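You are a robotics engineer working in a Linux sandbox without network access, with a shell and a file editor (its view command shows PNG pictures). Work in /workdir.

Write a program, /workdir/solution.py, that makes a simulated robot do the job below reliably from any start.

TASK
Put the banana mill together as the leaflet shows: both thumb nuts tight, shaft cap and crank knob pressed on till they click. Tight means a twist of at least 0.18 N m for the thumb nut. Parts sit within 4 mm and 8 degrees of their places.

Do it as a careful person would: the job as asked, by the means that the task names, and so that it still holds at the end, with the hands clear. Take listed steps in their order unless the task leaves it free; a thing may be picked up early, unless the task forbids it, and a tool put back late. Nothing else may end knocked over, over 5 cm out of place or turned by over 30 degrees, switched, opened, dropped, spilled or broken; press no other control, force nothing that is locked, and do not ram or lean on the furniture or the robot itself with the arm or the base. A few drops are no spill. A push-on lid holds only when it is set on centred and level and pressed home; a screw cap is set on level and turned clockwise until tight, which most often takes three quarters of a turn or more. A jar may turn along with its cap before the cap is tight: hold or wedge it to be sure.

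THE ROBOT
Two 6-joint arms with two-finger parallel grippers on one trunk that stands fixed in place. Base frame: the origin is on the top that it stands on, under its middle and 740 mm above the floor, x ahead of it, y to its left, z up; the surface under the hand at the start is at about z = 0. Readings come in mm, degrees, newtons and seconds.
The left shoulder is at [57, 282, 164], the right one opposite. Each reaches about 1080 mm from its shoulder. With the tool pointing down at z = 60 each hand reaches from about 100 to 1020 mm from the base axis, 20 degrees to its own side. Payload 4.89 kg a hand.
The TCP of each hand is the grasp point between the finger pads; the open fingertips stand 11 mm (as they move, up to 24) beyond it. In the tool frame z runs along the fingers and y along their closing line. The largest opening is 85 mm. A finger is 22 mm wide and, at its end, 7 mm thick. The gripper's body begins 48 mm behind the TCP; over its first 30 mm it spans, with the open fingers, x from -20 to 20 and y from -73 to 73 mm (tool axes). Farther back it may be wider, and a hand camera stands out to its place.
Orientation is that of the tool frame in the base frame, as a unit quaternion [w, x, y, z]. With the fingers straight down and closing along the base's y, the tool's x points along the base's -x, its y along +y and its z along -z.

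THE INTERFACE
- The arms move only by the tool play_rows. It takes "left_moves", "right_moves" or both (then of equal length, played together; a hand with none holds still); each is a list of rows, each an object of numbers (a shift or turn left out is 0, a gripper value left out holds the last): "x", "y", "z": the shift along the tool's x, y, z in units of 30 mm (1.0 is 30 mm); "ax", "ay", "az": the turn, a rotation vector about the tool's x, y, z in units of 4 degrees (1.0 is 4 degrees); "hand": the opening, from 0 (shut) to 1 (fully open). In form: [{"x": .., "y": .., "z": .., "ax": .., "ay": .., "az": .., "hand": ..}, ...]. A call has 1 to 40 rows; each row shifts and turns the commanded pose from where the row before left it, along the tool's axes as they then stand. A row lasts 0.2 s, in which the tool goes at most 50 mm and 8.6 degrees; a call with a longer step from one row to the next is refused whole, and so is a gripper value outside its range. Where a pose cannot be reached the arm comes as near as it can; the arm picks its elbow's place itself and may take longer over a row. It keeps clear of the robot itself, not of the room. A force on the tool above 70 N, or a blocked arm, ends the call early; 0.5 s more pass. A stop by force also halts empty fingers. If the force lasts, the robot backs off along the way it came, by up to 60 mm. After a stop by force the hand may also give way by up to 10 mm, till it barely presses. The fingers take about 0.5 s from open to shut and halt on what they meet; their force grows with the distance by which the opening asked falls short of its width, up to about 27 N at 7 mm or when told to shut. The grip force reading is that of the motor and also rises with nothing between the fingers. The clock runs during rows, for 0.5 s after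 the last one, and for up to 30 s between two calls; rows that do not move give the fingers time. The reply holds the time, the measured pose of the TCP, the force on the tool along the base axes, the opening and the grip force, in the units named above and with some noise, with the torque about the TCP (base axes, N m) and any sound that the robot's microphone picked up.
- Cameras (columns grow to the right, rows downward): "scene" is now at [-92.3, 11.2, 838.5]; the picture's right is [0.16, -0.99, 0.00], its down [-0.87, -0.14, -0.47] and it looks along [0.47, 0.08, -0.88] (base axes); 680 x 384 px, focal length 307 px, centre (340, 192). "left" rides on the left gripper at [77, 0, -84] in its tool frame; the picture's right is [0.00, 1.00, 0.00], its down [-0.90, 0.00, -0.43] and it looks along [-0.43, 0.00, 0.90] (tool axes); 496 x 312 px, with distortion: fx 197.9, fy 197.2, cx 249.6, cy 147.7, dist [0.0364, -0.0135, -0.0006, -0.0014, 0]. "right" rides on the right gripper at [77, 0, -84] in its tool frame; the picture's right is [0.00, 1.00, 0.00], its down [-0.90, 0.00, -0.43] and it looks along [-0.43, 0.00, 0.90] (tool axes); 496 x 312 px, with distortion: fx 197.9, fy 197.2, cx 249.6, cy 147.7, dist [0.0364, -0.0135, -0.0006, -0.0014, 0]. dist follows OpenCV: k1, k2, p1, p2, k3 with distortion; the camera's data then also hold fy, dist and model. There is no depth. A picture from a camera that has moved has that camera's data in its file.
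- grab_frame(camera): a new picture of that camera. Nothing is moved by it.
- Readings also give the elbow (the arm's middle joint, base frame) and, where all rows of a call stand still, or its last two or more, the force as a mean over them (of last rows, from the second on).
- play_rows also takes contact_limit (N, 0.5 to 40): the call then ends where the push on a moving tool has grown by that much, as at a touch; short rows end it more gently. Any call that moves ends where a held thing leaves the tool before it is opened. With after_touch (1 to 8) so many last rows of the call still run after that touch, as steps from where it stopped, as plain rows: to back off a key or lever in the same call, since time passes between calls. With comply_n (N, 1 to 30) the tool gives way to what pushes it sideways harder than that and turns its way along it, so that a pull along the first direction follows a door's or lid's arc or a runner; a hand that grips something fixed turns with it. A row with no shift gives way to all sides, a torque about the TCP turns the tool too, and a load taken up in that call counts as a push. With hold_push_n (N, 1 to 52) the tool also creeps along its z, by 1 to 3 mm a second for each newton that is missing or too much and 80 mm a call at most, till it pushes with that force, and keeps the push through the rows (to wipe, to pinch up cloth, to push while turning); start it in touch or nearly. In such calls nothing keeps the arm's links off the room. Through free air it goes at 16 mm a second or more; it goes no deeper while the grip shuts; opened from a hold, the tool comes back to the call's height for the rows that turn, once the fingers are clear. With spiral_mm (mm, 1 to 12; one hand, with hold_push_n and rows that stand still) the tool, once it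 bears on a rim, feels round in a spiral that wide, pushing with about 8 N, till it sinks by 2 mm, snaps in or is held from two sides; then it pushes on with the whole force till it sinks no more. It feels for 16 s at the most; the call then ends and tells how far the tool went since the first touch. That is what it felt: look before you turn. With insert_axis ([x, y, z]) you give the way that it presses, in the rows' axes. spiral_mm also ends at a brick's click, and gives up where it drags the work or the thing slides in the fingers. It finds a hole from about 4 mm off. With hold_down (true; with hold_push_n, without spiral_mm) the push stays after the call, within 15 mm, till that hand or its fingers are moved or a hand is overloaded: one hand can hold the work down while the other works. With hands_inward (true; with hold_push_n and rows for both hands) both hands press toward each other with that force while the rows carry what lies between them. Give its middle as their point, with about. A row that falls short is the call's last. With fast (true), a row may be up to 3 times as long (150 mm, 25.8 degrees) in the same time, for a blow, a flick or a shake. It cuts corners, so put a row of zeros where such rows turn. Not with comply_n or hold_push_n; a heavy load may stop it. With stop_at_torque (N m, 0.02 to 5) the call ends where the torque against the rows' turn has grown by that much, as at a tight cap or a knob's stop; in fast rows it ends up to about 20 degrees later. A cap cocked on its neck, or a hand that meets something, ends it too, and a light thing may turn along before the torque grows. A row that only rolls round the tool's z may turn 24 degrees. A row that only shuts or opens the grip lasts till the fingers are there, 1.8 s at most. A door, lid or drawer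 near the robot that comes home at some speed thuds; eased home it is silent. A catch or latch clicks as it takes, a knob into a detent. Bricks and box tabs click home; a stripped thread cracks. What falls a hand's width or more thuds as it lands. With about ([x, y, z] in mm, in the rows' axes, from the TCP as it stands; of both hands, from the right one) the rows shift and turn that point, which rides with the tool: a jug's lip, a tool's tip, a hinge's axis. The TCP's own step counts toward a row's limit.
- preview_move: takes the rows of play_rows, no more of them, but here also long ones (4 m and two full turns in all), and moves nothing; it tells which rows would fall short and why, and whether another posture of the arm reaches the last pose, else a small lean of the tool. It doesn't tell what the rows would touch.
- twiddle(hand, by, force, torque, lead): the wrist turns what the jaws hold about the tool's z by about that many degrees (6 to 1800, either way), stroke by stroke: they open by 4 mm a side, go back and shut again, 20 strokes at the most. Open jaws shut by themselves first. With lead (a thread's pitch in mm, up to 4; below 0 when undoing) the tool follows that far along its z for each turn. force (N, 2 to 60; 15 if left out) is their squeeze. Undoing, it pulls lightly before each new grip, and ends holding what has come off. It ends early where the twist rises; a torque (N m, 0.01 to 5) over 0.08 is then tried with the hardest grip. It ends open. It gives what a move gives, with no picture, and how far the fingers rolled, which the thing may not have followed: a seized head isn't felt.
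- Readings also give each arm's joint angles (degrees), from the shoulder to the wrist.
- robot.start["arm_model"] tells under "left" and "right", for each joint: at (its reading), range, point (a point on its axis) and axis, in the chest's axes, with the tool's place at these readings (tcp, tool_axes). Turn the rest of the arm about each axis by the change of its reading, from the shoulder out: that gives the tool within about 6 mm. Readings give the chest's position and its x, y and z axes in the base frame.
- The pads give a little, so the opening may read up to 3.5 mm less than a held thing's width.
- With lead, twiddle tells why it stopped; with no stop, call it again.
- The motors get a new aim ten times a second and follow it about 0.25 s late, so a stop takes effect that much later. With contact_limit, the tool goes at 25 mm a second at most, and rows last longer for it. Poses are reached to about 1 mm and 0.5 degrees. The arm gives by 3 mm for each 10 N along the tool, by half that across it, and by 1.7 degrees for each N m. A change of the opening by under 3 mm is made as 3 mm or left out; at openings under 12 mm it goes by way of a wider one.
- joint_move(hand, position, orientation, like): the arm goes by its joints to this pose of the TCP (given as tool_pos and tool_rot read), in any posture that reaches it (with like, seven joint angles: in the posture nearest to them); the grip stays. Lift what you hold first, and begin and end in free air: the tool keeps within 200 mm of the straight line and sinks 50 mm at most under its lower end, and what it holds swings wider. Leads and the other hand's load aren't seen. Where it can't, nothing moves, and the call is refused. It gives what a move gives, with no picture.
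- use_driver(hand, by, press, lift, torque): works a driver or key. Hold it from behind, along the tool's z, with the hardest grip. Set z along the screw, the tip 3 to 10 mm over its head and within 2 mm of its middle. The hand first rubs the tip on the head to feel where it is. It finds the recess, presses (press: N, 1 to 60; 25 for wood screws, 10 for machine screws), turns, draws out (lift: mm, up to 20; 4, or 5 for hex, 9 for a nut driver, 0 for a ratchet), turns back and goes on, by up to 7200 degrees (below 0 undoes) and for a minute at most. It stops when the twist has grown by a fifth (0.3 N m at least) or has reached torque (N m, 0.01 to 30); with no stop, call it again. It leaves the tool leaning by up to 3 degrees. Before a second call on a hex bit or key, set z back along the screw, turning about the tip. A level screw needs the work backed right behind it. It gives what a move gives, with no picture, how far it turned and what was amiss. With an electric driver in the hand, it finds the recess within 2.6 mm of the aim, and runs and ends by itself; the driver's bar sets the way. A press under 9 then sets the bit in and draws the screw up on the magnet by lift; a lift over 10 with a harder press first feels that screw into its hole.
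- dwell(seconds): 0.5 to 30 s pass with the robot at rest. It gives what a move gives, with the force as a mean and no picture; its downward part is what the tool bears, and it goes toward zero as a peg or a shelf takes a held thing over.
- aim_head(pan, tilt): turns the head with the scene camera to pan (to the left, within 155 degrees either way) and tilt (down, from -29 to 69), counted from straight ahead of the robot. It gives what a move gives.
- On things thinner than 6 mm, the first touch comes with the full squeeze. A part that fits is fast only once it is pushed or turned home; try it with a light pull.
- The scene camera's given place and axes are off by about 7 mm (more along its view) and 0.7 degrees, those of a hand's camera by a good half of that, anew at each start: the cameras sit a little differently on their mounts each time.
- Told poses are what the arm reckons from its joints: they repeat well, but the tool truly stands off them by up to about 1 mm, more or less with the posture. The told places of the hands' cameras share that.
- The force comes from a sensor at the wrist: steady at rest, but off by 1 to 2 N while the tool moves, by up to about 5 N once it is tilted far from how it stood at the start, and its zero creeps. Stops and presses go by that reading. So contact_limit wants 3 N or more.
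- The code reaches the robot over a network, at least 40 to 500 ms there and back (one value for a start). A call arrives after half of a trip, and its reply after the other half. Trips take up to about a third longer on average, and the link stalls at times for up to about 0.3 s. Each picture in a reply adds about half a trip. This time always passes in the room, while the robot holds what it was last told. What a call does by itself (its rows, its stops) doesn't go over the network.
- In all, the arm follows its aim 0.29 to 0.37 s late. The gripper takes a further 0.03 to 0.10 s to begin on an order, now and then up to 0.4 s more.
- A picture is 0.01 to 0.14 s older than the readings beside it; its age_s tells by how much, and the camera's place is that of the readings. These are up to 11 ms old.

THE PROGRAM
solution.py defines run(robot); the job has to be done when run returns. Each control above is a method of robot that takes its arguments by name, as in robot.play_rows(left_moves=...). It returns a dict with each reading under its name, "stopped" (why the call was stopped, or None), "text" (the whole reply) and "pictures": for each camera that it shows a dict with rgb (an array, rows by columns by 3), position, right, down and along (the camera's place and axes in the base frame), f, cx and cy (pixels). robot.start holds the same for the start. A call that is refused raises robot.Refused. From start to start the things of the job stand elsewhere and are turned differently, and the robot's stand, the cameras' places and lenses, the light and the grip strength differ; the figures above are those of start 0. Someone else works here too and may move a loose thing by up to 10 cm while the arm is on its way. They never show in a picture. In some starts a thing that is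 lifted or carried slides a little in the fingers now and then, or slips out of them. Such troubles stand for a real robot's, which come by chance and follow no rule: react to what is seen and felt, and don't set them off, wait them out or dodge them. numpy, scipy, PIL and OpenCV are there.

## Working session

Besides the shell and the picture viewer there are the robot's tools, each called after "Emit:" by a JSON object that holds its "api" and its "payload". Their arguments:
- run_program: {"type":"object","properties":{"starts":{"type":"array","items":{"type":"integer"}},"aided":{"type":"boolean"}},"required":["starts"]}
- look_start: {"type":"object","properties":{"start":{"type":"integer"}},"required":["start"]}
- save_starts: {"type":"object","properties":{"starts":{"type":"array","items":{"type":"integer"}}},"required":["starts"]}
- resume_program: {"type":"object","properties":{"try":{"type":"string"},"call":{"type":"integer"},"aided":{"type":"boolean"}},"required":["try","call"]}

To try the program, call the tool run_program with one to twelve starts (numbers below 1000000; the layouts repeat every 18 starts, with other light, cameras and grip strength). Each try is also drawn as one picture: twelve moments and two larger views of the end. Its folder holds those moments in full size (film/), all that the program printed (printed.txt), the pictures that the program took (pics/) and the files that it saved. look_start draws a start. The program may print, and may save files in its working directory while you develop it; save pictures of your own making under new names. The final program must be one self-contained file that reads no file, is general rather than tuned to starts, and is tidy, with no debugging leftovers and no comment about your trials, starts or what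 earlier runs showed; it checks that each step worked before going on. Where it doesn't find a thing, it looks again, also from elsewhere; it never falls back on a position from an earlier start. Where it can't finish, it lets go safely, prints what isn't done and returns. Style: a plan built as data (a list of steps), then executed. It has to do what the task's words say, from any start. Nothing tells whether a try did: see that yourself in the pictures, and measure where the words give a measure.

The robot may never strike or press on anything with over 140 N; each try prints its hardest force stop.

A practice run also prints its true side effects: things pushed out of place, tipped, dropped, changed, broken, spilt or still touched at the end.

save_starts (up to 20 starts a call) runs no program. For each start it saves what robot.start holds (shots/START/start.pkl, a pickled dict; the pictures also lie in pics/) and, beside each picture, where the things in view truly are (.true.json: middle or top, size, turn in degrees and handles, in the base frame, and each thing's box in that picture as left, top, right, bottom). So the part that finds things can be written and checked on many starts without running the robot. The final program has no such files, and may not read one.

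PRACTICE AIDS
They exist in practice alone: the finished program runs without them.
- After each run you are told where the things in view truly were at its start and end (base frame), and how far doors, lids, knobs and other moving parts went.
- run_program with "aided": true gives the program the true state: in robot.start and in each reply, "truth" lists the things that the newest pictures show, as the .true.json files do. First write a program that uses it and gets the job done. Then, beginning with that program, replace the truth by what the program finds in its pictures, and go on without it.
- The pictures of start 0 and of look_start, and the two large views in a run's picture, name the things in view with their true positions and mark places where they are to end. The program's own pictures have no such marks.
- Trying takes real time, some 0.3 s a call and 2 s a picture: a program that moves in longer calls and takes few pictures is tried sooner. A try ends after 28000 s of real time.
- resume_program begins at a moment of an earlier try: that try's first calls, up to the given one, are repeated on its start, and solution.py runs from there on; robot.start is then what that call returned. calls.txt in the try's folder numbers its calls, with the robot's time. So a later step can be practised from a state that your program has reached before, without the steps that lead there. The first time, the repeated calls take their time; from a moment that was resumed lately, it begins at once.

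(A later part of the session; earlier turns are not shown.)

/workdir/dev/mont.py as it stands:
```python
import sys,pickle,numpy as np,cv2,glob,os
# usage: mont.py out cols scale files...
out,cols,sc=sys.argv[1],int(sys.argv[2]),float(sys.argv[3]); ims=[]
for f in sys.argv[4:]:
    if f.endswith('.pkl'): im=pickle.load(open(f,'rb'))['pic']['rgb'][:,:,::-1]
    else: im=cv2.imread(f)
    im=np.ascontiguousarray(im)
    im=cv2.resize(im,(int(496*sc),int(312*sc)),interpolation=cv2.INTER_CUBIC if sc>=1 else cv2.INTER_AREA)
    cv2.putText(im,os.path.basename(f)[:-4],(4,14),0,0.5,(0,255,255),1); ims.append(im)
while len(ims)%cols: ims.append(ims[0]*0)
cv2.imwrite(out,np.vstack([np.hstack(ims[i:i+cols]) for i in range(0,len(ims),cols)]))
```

View /workdir/pics/m.png

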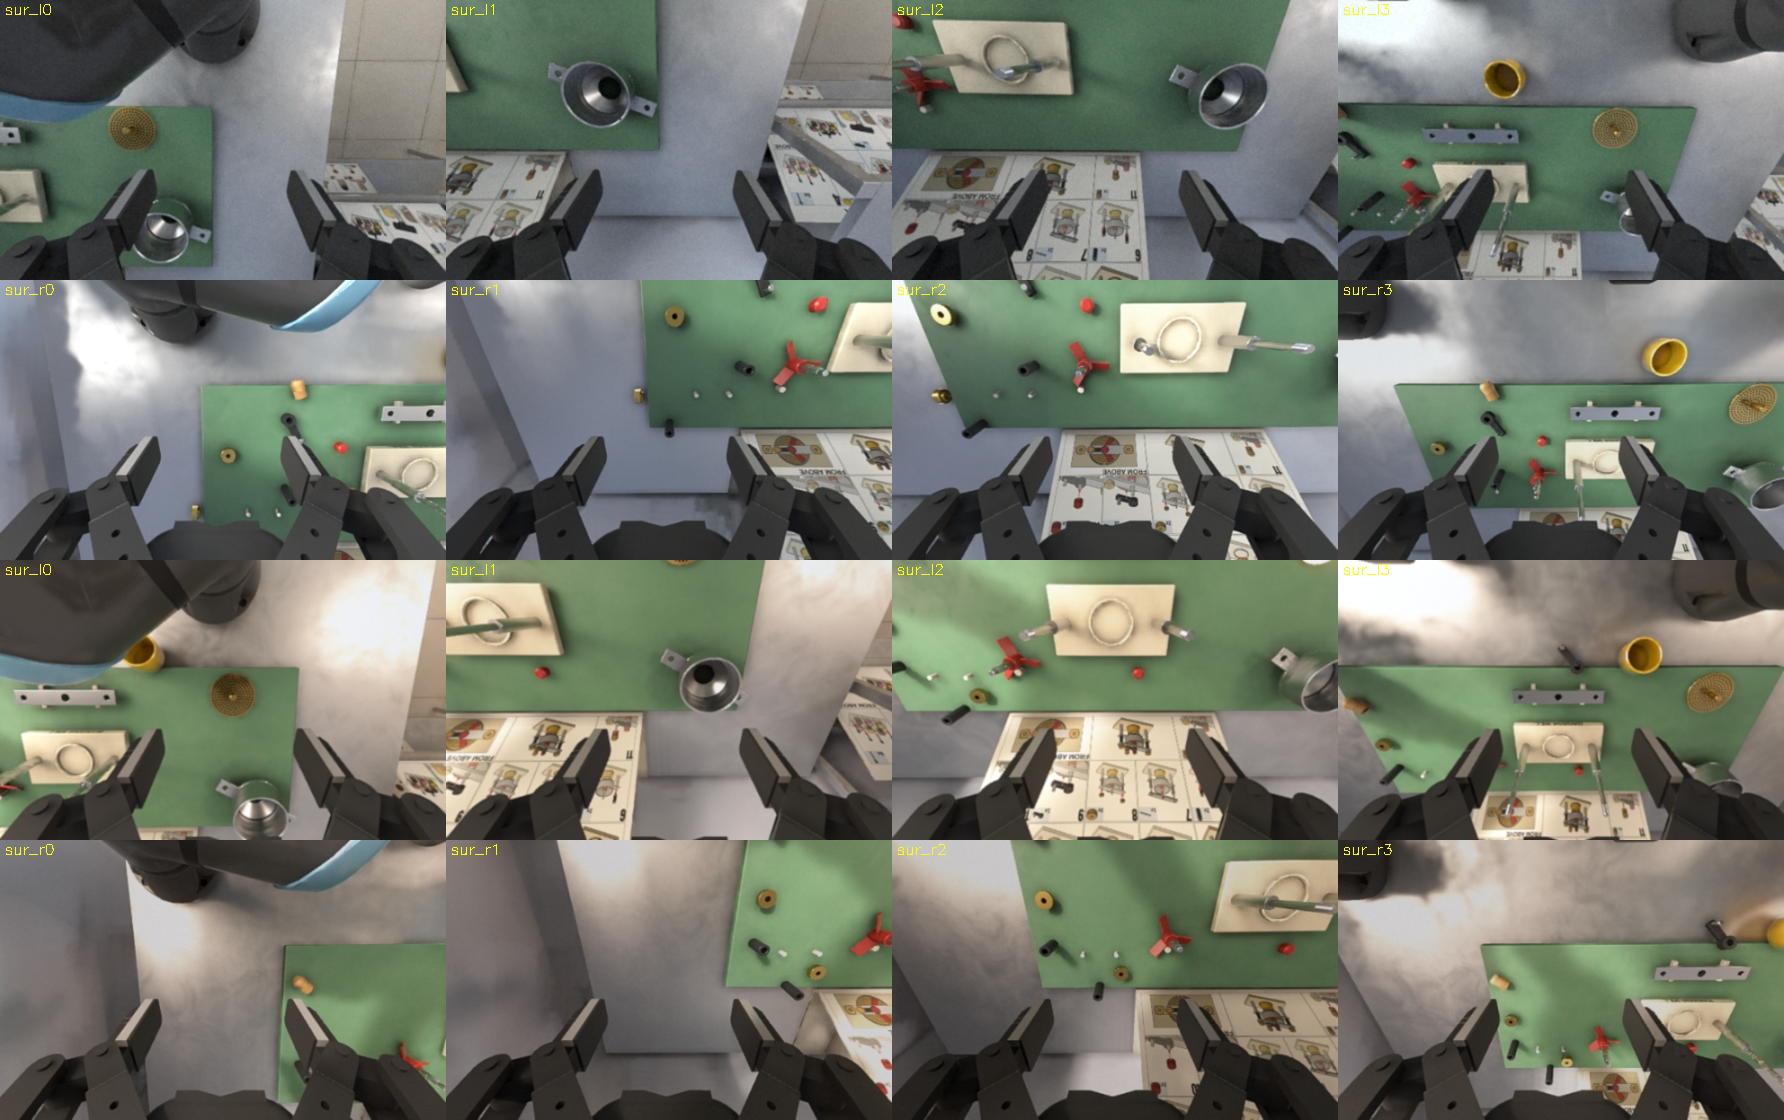

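Emit:
{"api": "run_program", "payload": {"starts": [18,22,10,11,12,13,14,15,16,17], "aided": true}}

```text
start 18: the program ran to its end; ended at 70 s after 40 calls; force stops 0; side effects: none; picture: runs/014_start18/film.png
truly, at the start (base frame, mm): mill hopper middle [443.0, 382.0, 48.0], turned -109.0 degrees; sieve plate middle [292.0, 480.0, 28.0], turned 73.0 degrees; masher paddle middle [492.0, 14.0, 53.0], turned -93.0 degrees; spacer sleeve middle [522.0, -147.0, 38.0], turned 131.0 degrees; spacer sleeve middle [410.0, -200.0, 38.0], turned -175.0 degrees; bridge bar middle [260.0, 120.0, 30.0], turned -90.0 degrees; mill crank middle [195.0, 77.0, 12.0], turned -84.0 degrees; thumb nut middle [386.0, -259.0, 24.0], turned -164.0 degrees; thumb nut middle [363.0, -212.0, 24.0], turned -112.0 degrees; shaft cap middle [497.0, 80.0, 24.0], turned -16.0 degrees; crank knob middle [315.0, -10.0, 27.0], turned 113.0 degrees; mill leaflet middle [647.0, 120.0, 133.0], turned -90.0 degrees; mill base middle [375.0, 120.0, 93.0], turned -90.0 degrees; green prep board middle [375.0, 120.0, 15.0], turned -90.0 degrees
truly, at the end (base frame, mm): mill hopper middle [443.0, 382.0, 48.0], turned -109.0 degrees; sieve plate middle [292.0, 480.0, 28.0], turned 73.0 degrees; masher paddle middle [492.0, 14.0, 53.0], turned -93.0 degrees; spacer sleeve middle [522.0, -147.0, 38.0], turned 131.0 degrees; spacer sleeve middle [410.0, -200.0, 38.0], turned -175.0 degrees; bridge bar middle [260.0, 120.0, 30.0], turned -90.0 degrees; mill crank middle [195.0, 77.0, 12.0], turned -84.0 degrees; thumb nut middle [386.0, -259.0, 24.0], turned -164.0 degrees; thumb nut middle [363.0, -212.0, 24.0], turned -112.0 degrees; shaft cap middle [497.0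, 80.0, 24.0], turned -16.0 degrees; crank knob middle [315.0, -10.0, 27.0], turned 113.0 degrees

start 22: the program ran to its end; ended at 74 s after 40 calls; force stops 0; side effects: none; picture: runs/014_start22/film.png
truly, at the start (base frame, mm): yellow catch cup middle [193.0, 259.0, 30.0], turned -59.0 degrees; mill hopper middle [453.0, 398.0, 48.0], turned 117.0 degrees; masher paddle middle [420.0, -49.0, 53.0], turned -88.0 degrees; spacer sleeve middle [524.0, -212.0, 38.0], turned 79.0 degrees; spacer sleeve middle [428.0, -229.0, 38.0], turned 0.0 degrees; bridge bar middle [260.0, 120.0, 30.0], turned -90.0 degrees; mill crank middle [173.0, -125.0, 10.0], turned 122.0 degrees; thumb nut middle [347.0, -273.0, 24.0], turned -179.0 degrees; thumb nut middle [330.0, -230.0, 24.0], turned -174.0 degrees; shaft cap middle [472.0, 62.0, 24.0], turned -162.0 degrees; crank knob middle [259.0, -108.0, 27.0], turned -17.0 degrees; mill leaflet middle [647.0, 120.0, 133.0], turned -90.0 degrees
truly, at the end (base frame, mm): yellow catch cup middle [193.0, 259.0, 30.0], turned -59.0 degrees; mill hopper middle [453.0, 398.0, 48.0], turned 117.0 degrees; masher paddle middle [420.0, -49.0, 53.0], turned -88.0 degrees; spacer sleeve middle [524.0, -212.0, 38.0], turned 79.0 degrees; spacer sleeve middle [428.0, -229.0, 38.0], turned 0.0 degrees; bridge bar middle [260.0, 120.0, 30.0], turned -90.0 degrees; mill crank middle [173.0, -125.0, 10.0], turned 122.0 degrees; thumb nut middle [347.0, -273.0, 24.0], turned -179.0 degrees; thumb nut middle [330.0, -230.0, 24.0], turned -174.0 degrees; shaft cap middle [472.0, 62.0, 24.0], turned -162.0 degrees; crank knob middle [259.0, -108.0, 27.0], turned -17.0 degrees

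start 10: the program ran to its end; ended at 70 s after 40 calls; force stops 0; side effects: none; picture: runs/014_start10/film.png
truly, at the start (base frame, mm): yellow catch cup middle [259.0, 252.0, 36.0], turned -176.0 degrees; mill hopper middle [394.0, 404.0, 48.0], turned 113.0 degrees; masher paddle middle [480.0, -61.0, 53.0], turned 165.0 degrees; spacer sleeve middle [485.0, -166.0, 38.0], turned 93.0 degrees; spacer sleeve middle [351.0, -179.0, 38.0], turned 159.0 degrees; bridge bar middle [260.0, 120.0, 30.0], turned -90.0 degrees; mill crank middle [233.0, -205.0, 28.0], turned -79.0 degrees; thumb nut middle [325.0, -230.0, 24.0], turned -92.0 degrees; thumb nut middle [493.0, -250.0, 24.0], turned -54.0 degrees; crank knob middle [310.0, -67.0, 27.0], turned -167.0 degrees; mill leaflet middle [647.0, 120.0, 133.0], turned -90.0 degrees
truly, at the end (base frame, mm): yellow catch cup middle [259.0, 252.0, 36.0], turned -176.0 degrees; mill hopper middle [394.0, 404.0, 48.0], turned 113.0 degrees; masher paddle middle [480.0, -61.0, 53.0], turned 165.0 degrees; spacer sleeve middle [485.0, -166.0, 38.0], turned 93.0 degrees; spacer sleeve middle [351.0, -179.0, 38.0], turned 159.0 degrees; bridge bar middle [260.0, 120.0, 30.0], turned -90.0 degrees; mill crank middle [233.0, -205.0, 28.0], turned -79.0 degrees; thumb nut middle [325.0, -230.0, 24.0], turned -92.0 degrees; thumb nut middle [493.0, -250.0, 24.0], turned -54.0 degrees; shaft cap middle [380.0, -91.0, 24.0], turned 31.0 degrees; crank knob middle [310.0, -67.0, 27.0], turned -167.0 degrees

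start 11: the program ran to its end; ended at 77 s after 40 calls; force stops 0; side effects: none; picture: runs/014_start11/film.png
truly, at the start (base frame, mm): yellow catch cup middle [166.0, 234.0, 20.0], turned 12.0 degrees; mill hopper middle [424.0, 381.0, 48.0], turned 77.0 degrees; sieve plate middle [293.0, 472.0, 28.0], turned 27.0 degrees; masher paddle middle [489.0, 127.0, 53.0], turned 119.0 degrees; spacer sleeve middle [453.0, -161.0, 38.0], turned -105.0 degrees; spacer sleeve middle [432.0, -265.0, 38.0], turned -54.0 degrees; bridge bar middle [260.0, 120.0, 30.0], turned -90.0 degrees; mill crank middle [273.0, -73.0, 28.0], turned 88.0 degrees; thumb nut middle [359.0, -167.0, 24.0], turned -80.0 degrees; thumb nut middle [510.0, -202.0, 24.0], turned -28.0 degrees; shaft cap middle [481.0, 247.0, 24.0], turned 136.0 degrees; crank knob middle [144.0, -182.0, 11.0], turned 144.0 degrees; mill leaflet middle [647.0, 120.0, 133.0], turned -90.0 degrees; mill base middle [375.0, 120.0, 93.0], turned -90.0 degrees; green prep board middle [375.0, 120.0, 15.0], turned -90.0 degrees
truly, at the end (base frame, mm): yellow catch cup middle [166.0, 234.0, 20.0], turned 12.0 degrees; mill hopper middle [424.0, 381.0, 48.0], turned 77.0 degrees; sieve plate middle [293.0, 472.0, 28.0], turned 27.0 degrees; masher paddle middle [489.0, 127.0, 53.0], turned 119.0 degrees; spacer sleeve middle [453.0, -161.0, 38.0], turned -105.0 degrees; spacer sleeve middle [432.0, -265.0, 38.0], turned -54.0 degrees; bridge bar middle [260.0, 120.0, 30.0], turned -90.0 degrees; mill crank middle [273.0, -73.0, 28.0], turned 88.0 degrees; thumb nut middle [359.0, -167.0, 24.0], turned -80.0 degrees; thumb nut middle [510.0, -202.0, 24.0], turned -28.0 degrees;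 shaft cap middle [481.0, 247.0, 24.0], turned 136.0 degrees; crank knob middle [144.0, -182.0, 11.0], turned 144.0 degrees

start 12: the program ran to its end; ended at 67 s after 40 calls; force stops 0; side effects: none; picture: runs/014_start12/film.png
truly, at the start (base frame, mm): yellow catch cup middle [275.0, 180.0, 36.0], turned -90.0 degrees; mill hopper middle [470.0, 337.0, 48.0], turned -115.0 degrees; sieve plate middle [268.0, 291.0, 28.0], turned -166.0 degrees; masher paddle middle [475.0, -194.0, 53.0], turned 157.0 degrees; spacer sleeve middle [346.0, -256.0, 38.0], turned 166.0 degrees; spacer sleeve middle [531.0, -323.0, 38.0], turned -138.0 degrees; bridge bar middle [260.0, 20.0, 30.0], turned -90.0 degrees; mill crank middle [312.0, -345.0, 28.0], turned -161.0 degrees; thumb nut middle [425.0, -367.0, 24.0], turned -158.0 degrees; thumb nut middle [519.0, -274.0, 24.0], turned 72.0 degrees; shaft cap middle [466.0, -33.0, 24.0], turned 176.0 degrees; crank knob middle [307.0, -184.0, 27.0], turned -116.0 degrees; mill leaflet middle [647.0, 20.0, 133.0], turned -90.0 degrees; mill base middle [375.0, 20.0, 93.0], turned -90.0 degrees; green prep board middle [375.0, 20.0, 15.0], turned -90.0 degrees
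truly, at the end (base frame, mm): yellow catch cup middle [275.0, 180.0, 36.0], turned -90.0 degrees; mill hopper middle [470.0, 337.0, 48.0], turned -115.0 degrees; sieve plate middle [268.0, 291.0, 28.0], turned -166.0 degrees; masher paddle middle [475.0, -194.0, 53.0], turned 157.0 degrees; spacer sleeve middle [346.0, -256.0, 38.0], turned 166.0 degrees; spacer sleeve middle [531.0, -323.0, 38.0], turned -138.0 degrees; bridge bar middle [260.0, 20.0, 30.0], turned -90.0 degrees; mill crank middle [312.0, -345.0, 28.0], turned -161.0 degrees; thumb nut middle [425.0, -367.0, 24.0], turned -158.0 degrees; thumb nut middle [519.0, -274.0, 24.0], turned 72.0 degrees; shaft cap middle [466.0, -33.0, 24.0], turned 176.0 degrees; crank knob middle [307.0, -184.0, 27.0], turned -116.0 degrees

start 13: the program ran to its end; ended at 86 s after 40 calls; force stops 0; side effects: none; picture: runs/014_start13/film.png
truly, at the start (base frame, mm): yellow catch cup middle [212.0, 313.0, 36.0], turned -173.0 degrees; mill hopper middle [433.0, 421.0, 48.0], turned 88.0 degrees; sieve plate middle [309.0, 331.0, 28.0], turned 4.0 degrees; masher paddle middle [479.0, -1.0, 53.0], turned 177.0 degrees; spacer sleeve middle [526.0, -225.0, 38.0], turned 48.0 degrees; spacer sleeve middle [343.0, -234.0, 38.0], turned 39.0 degrees; bridge bar middle [260.0, 120.0, 30.0], turned -90.0 degrees; mill crank middle [166.0, -14.0, 12.0], turned -11.0 degrees; thumb nut middle [527.0, -152.0, 24.0], turned 60.0 degrees; thumb nut middle [332.0, -312.0, 8.0], turned -165.0 degrees; shaft cap middle [510.0, 66.0, 24.0], turned 92.0 degrees; crank knob middle [189.0, 49.0, 11.0], turned 40.0 degrees; mill leaflet middle [647.0, 120.0, 133.0], turned -90.0 degrees; mill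 base middle [375.0, 120.0, 93.0], turned -90.0 degrees; green prep board middle [375.0, 120.0, 15.0], turned -90.0 degrees
truly, at the end (base frame, mm): yellow catch cup middle [212.0, 313.0, 36.0], turned -173.0 degrees; mill hopper middle [433.0, 421.0, 48.0], turned 88.0 degrees; sieve plate middle [309.0, 331.0, 28.0], turned 4.0 degrees; masher paddle middle [479.0, -1.0, 53.0], turned 177.0 degrees; spacer sleeve middle [526.0, -225.0, 38.0], turned 48.0 degrees; spacer sleeve middle [343.0, -234.0, 38.0], turned 39.0 degrees; bridge bar middle [260.0, 120.0, 30.0], turned -90.0 degrees; mill crank middle [166.0, -14.0, 12.0], turned -11.0 degrees; thumb nut middle [527.0, -152.0, 24.0], turned 60.0 degrees; thumb nut middle [332.0, -312.0, 8.0], turned -165.0 degrees; shaft cap middle [510.0, 66.0, 24.0], turned 92.0 degrees; crank knob middle [189.0, 49.0, 11.0], turned 40.0 degrees

start 14: the program ran to its end; ended at 68 s after 40 calls; force stops 0; side effects: none; picture: runs/014_start14/film.png
truly, at the start (base frame, mm): yellow catch cup middle [273.0, 335.0, 36.0], turned -173.0 degrees; mill hopper middle [401.0, 307.0, 48.0], turned -84.0 degrees; sieve plate middle [113.0, 76.0, 12.0], turned -84.0 degrees; masher paddle middle [405.0, -146.0, 53.0], turned -90.0 degrees; spacer sleeve middle [266.0, -405.0, 8.0], turned 172.0 degrees; spacer sleeve middle [385.0, -322.0, 38.0], turned -4.0 degrees; bridge bar middle [210.0, 20.0, 30.0], turned -90.0 degrees; mill crank middle [172.0, -171.0, 28.0], turned 155.0 degrees; thumb nut middle [275.0, -266.0, 24.0], turned 98.0 degrees; thumb nut middle [287.0, -334.0, 24.0], turned -26.0 degrees; shaft cap middle [463.0, -12.0, 24.0], turned 60.0 degrees; crank knob middle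 [259.0, -176.0, 27.0], turned -144.0 degrees; mill leaflet middle [597.0, 20.0, 133.0], turned -90.0 degrees; mill base middle [325.0, 20.0, 93.0], turned -90.0 degrees
truly, at the end (base frame, mm): yellow catch cup middle [273.0, 335.0, 36.0], turned -173.0 degrees; mill hopper middle [401.0, 307.0, 48.0], turned -84.0 degrees; sieve plate middle [113.0, 76.0, 12.0], turned -84.0 degrees; masher paddle middle [405.0, -146.0, 53.0], turned -90.0 degrees; spacer sleeve middle [266.0, -405.0, 8.0], turned 172.0 degrees; spacer sleeve middle [385.0, -322.0, 38.0], turned -4.0 degrees; bridge bar middle [210.0, 20.0, 30.0], turned -90.0 degrees; mill crank middle [172.0, -171.0, 28.0], turned 155.0 degrees; thumb nut middle [275.0, -266.0, 24.0], turned 98.0 degrees; thumb nut middle [287.0, -334.0, 24.0], turned -26.0 degrees; shaft cap middle [463.0, -12.0, 24.0], turned 60.0 degrees; crank knob middle [259.0, -176.0, 27.0], turned -144.0 degrees

start 15: the program ran to its end; ended at 68 s after 40 calls; force stops 0; side effects: none; picture: runs/014_start15/film.png
truly, at the start (base frame, mm): yellow catch cup middle [251.0, 358.0, 36.0], turned 140.0 degrees; mill hopper middle [433.0, 406.0, 48.0], turned -173.0 degrees; sieve plate middle [182.0, 236.0, 21.0], turned -10.0 degrees; masher paddle middle [403.0, -94.0, 53.0], turned 41.0 degrees; spacer sleeve middle [387.0, -277.0, 38.0], turned -167.0 degrees; spacer sleeve middle [494.0, -111.0, 38.0], turned -85.0 degrees; bridge bar middle [260.0, 120.0, 30.0], turned -90.0 degrees; mill crank middle [213.0, -80.0, 28.0], turned -88.0 degrees; thumb nut middle [461.0, -261.0, 24.0], turned -21.0 degrees; thumb nut middle [518.0, -254.0, 24.0], turned 105.0 degrees; shaft cap middle [507.0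, 223.0, 24.0], turned 149.0 degrees; crank knob middle [314.0, -185.0, 27.0], turned -150.0 degrees; mill leaflet middle [647.0, 120.0, 133.0], turned -90.0 degrees; mill base middle [375.0, 120.0, 93.0], turned -90.0 degrees; green prep board middle [375.0, 120.0, 15.0], turned -90.0 degrees
truly, at the end (base frame, mm): yellow catch cup middle [251.0, 358.0, 36.0], turned 140.0 degrees; mill hopper middle [433.0, 406.0, 48.0], turned -173.0 degrees; sieve plate middle [182.0, 236.0, 21.0], turned -10.0 degrees; masher paddle middle [403.0, -94.0, 53.0], turned 41.0 degrees; spacer sleeve middle [387.0, -277.0, 38.0], turned -167.0 degrees; spacer sleeve middle [494.0, -111.0, 38.0], turned -85.0 degrees; bridge bar middle [260.0, 120.0, 30.0], turned -90.0 degrees; mill crank middle [213.0, -80.0, 28.0], turned -88.0 degrees; thumb nut middle [461.0, -261.0, 24.0], turned -21.0 degrees; thumb nut middle [518.0, -254.0, 24.0], turned 105.0 degrees; shaft cap middle [507.0, 223.0, 24.0], turned 149.0 degrees; crank knob middle [314.0, -185.0, 27.0], turned -150.0 degrees

start 16: the program ran to its end; ended at 81 s after 40 calls; force stops 0; side effects: none; picture: runs/014_start16/film.png
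truly, at the start (base frame, mm): yellow catch cup middle [313.0, 213.0, 36.0], turned 162.0 degrees; mill hopper middle [470.0, 331.0, 48.0], turned 93.0 degrees; sieve plate middle [174.0, 118.0, 20.0], turned 92.0 degrees; masher paddle middle [455.0, -146.0, 53.0], turned -90.0 degrees; spacer sleeve middle [332.0, -248.0, 38.0], turned -4.0 degrees; spacer sleeve middle [452.0, -344.0, 38.0], turned -167.0 degrees; bridge bar middle [260.0, 20.0, 30.0], turned -90.0 degrees; mill crank middle [260.0, -195.0, 28.0], turned 164.0 degrees; thumb nut middle [377.0, -200.0, 24.0], turned -100.0 degrees; thumb nut middle [437.0, -303.0, 24.0], turned 146.0 degrees; shaft cap middle [385.0, -123.0, 24.0], turned -63.0 degrees; crank knob middle [219.0, -126.0, 27.0], turned -41.0 degrees; mill leaflet middle [647.0, 20.0, 133.0], turned -90.0 degrees; mill base middle [375.0, 20.0, 93.0], turned -90.0 degrees; green prep board middle [375.0, 20.0, 15.0], turned -90.0 degrees
truly, at the end (base frame, mm): yellow catch cup middle [313.0, 213.0, 36.0], turned 162.0 degrees; mill hopper middle [470.0, 331.0, 48.0], turned 93.0 degrees; sieve plate middle [174.0, 118.0, 20.0], turned 92.0 degrees; masher paddle middle [455.0, -146.0, 53.0], turned -90.0 degrees; spacer sleeve middle [332.0, -248.0, 38.0], turned -4.0 degrees; spacer sleeve middle [452.0, -344.0, 38.0], turned -167.0 degrees; bridge bar middle [260.0, 20.0, 30.0], turned -90.0 degrees; mill crank middle [260.0, -195.0, 28.0], turned 164.0 degrees; thumb nut middle [377.0, -200.0, 24.0], turned -100.0 degrees; thumb nut middle [437.0, -303.0, 24.0], turned 146.0 degrees; shaft cap middle [385.0, -123.0, 24.0], turned -63.0 degrees; crank knob middle [219.0, -126.0, 27.0], turned -41.0 degrees

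start 17: the program ran to its end; ended at 72 s after 40 calls; force stops 0; side effects: none; picture: runs/014_start17/film.png
truly, at the start (base frame, mm): yellow catch cup middle [307.0, 271.0, 36.0], turned 36.0 degrees; mill hopper middle [396.0, 428.0, 48.0], turned 109.0 degrees; sieve plate middle [199.0, 382.0, 25.0], turned -151.0 degrees; masher paddle middle [455.0, -46.0, 53.0], turned -90.0 degrees; spacer sleeve middle [394.0, -180.0, 38.0], turned 45.0 degrees; spacer sleeve middle [413.0, -262.0, 38.0], turned -4.0 degrees; bridge bar middle [260.0, 120.0, 30.0], turned -90.0 degrees; mill crank middle [173.0, 97.0, 12.0], turned -73.0 degrees; thumb nut middle [458.0, -158.0, 24.0], turned 17.0 degrees; thumb nut middle [474.0, -234.0, 24.0], turned -58.0 degrees; shaft cap middle [365.0, -3.0, 24.0], turned 51.0 degrees; crank knob middle [238.0, -111.0, 27.0], turned -26.0 degrees; mill leaflet middle [647.0, 120.0, 133.0], turned -90.0 degrees; mill base middle [375.0, 120.0, 93.0], turned -90.0 degrees; green prep board middle [375.0, 120.0, 15.0], turned -90.0 degrees
truly, at the end (base frame, mm): yellow catch cup middle [307.0, 271.0, 36.0], turned 36.0 degrees; mill hopper middle [396.0, 428.0, 48.0], turned 109.0 degrees; masher paddle middle [455.0, -46.0, 53.0], turned -90.0 degrees; spacer sleeve middle [394.0, -180.0, 38.0], turned 45.0 degrees; spacer sleeve middle [413.0, -262.0, 38.0], turned -4.0 degrees; bridge bar middle [260.0, 120.0, 30.0], turned -90.0 degrees; mill crank middle [173.0, 97.0, 12.0], turned -73.0 degrees; thumb nut middle [458.0, -158.0, 24.0], turned 17.0 degrees; thumb nut middle [474.0, -234.0, 24.0], turned -58.0 degrees; shaft cap middle [365.0, -3.0, 24.0], turned 51.0 degrees; crank knob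 middle [238.0, -111.0, 27.0], turned -26.0 degrees
```

```bash
cd /workdir; mkdir -p data; for n in 1 2 3 5 6 7 8 9; do ln -sfn /workdir/runs/013_start$n data/$n; done; for n in 10 11 12 13 14 15 16 17; do ln -sfn /workdir/runs/014_start$n data/$n; done; ln -sfn /workdir/runs/014_start18 data/0; ln -sfn /workdir/runs/014_start22 data/4; cd dev; python3 mont.py /workdir/pics/m.png 4 0.95 $(for n in 0 2 4 5 6 7 8 9 10 11 12 13 14 15 16 17; do echo /workdir/data/$n/sur_r3.pkl; done)
```

```text
(no output)
```

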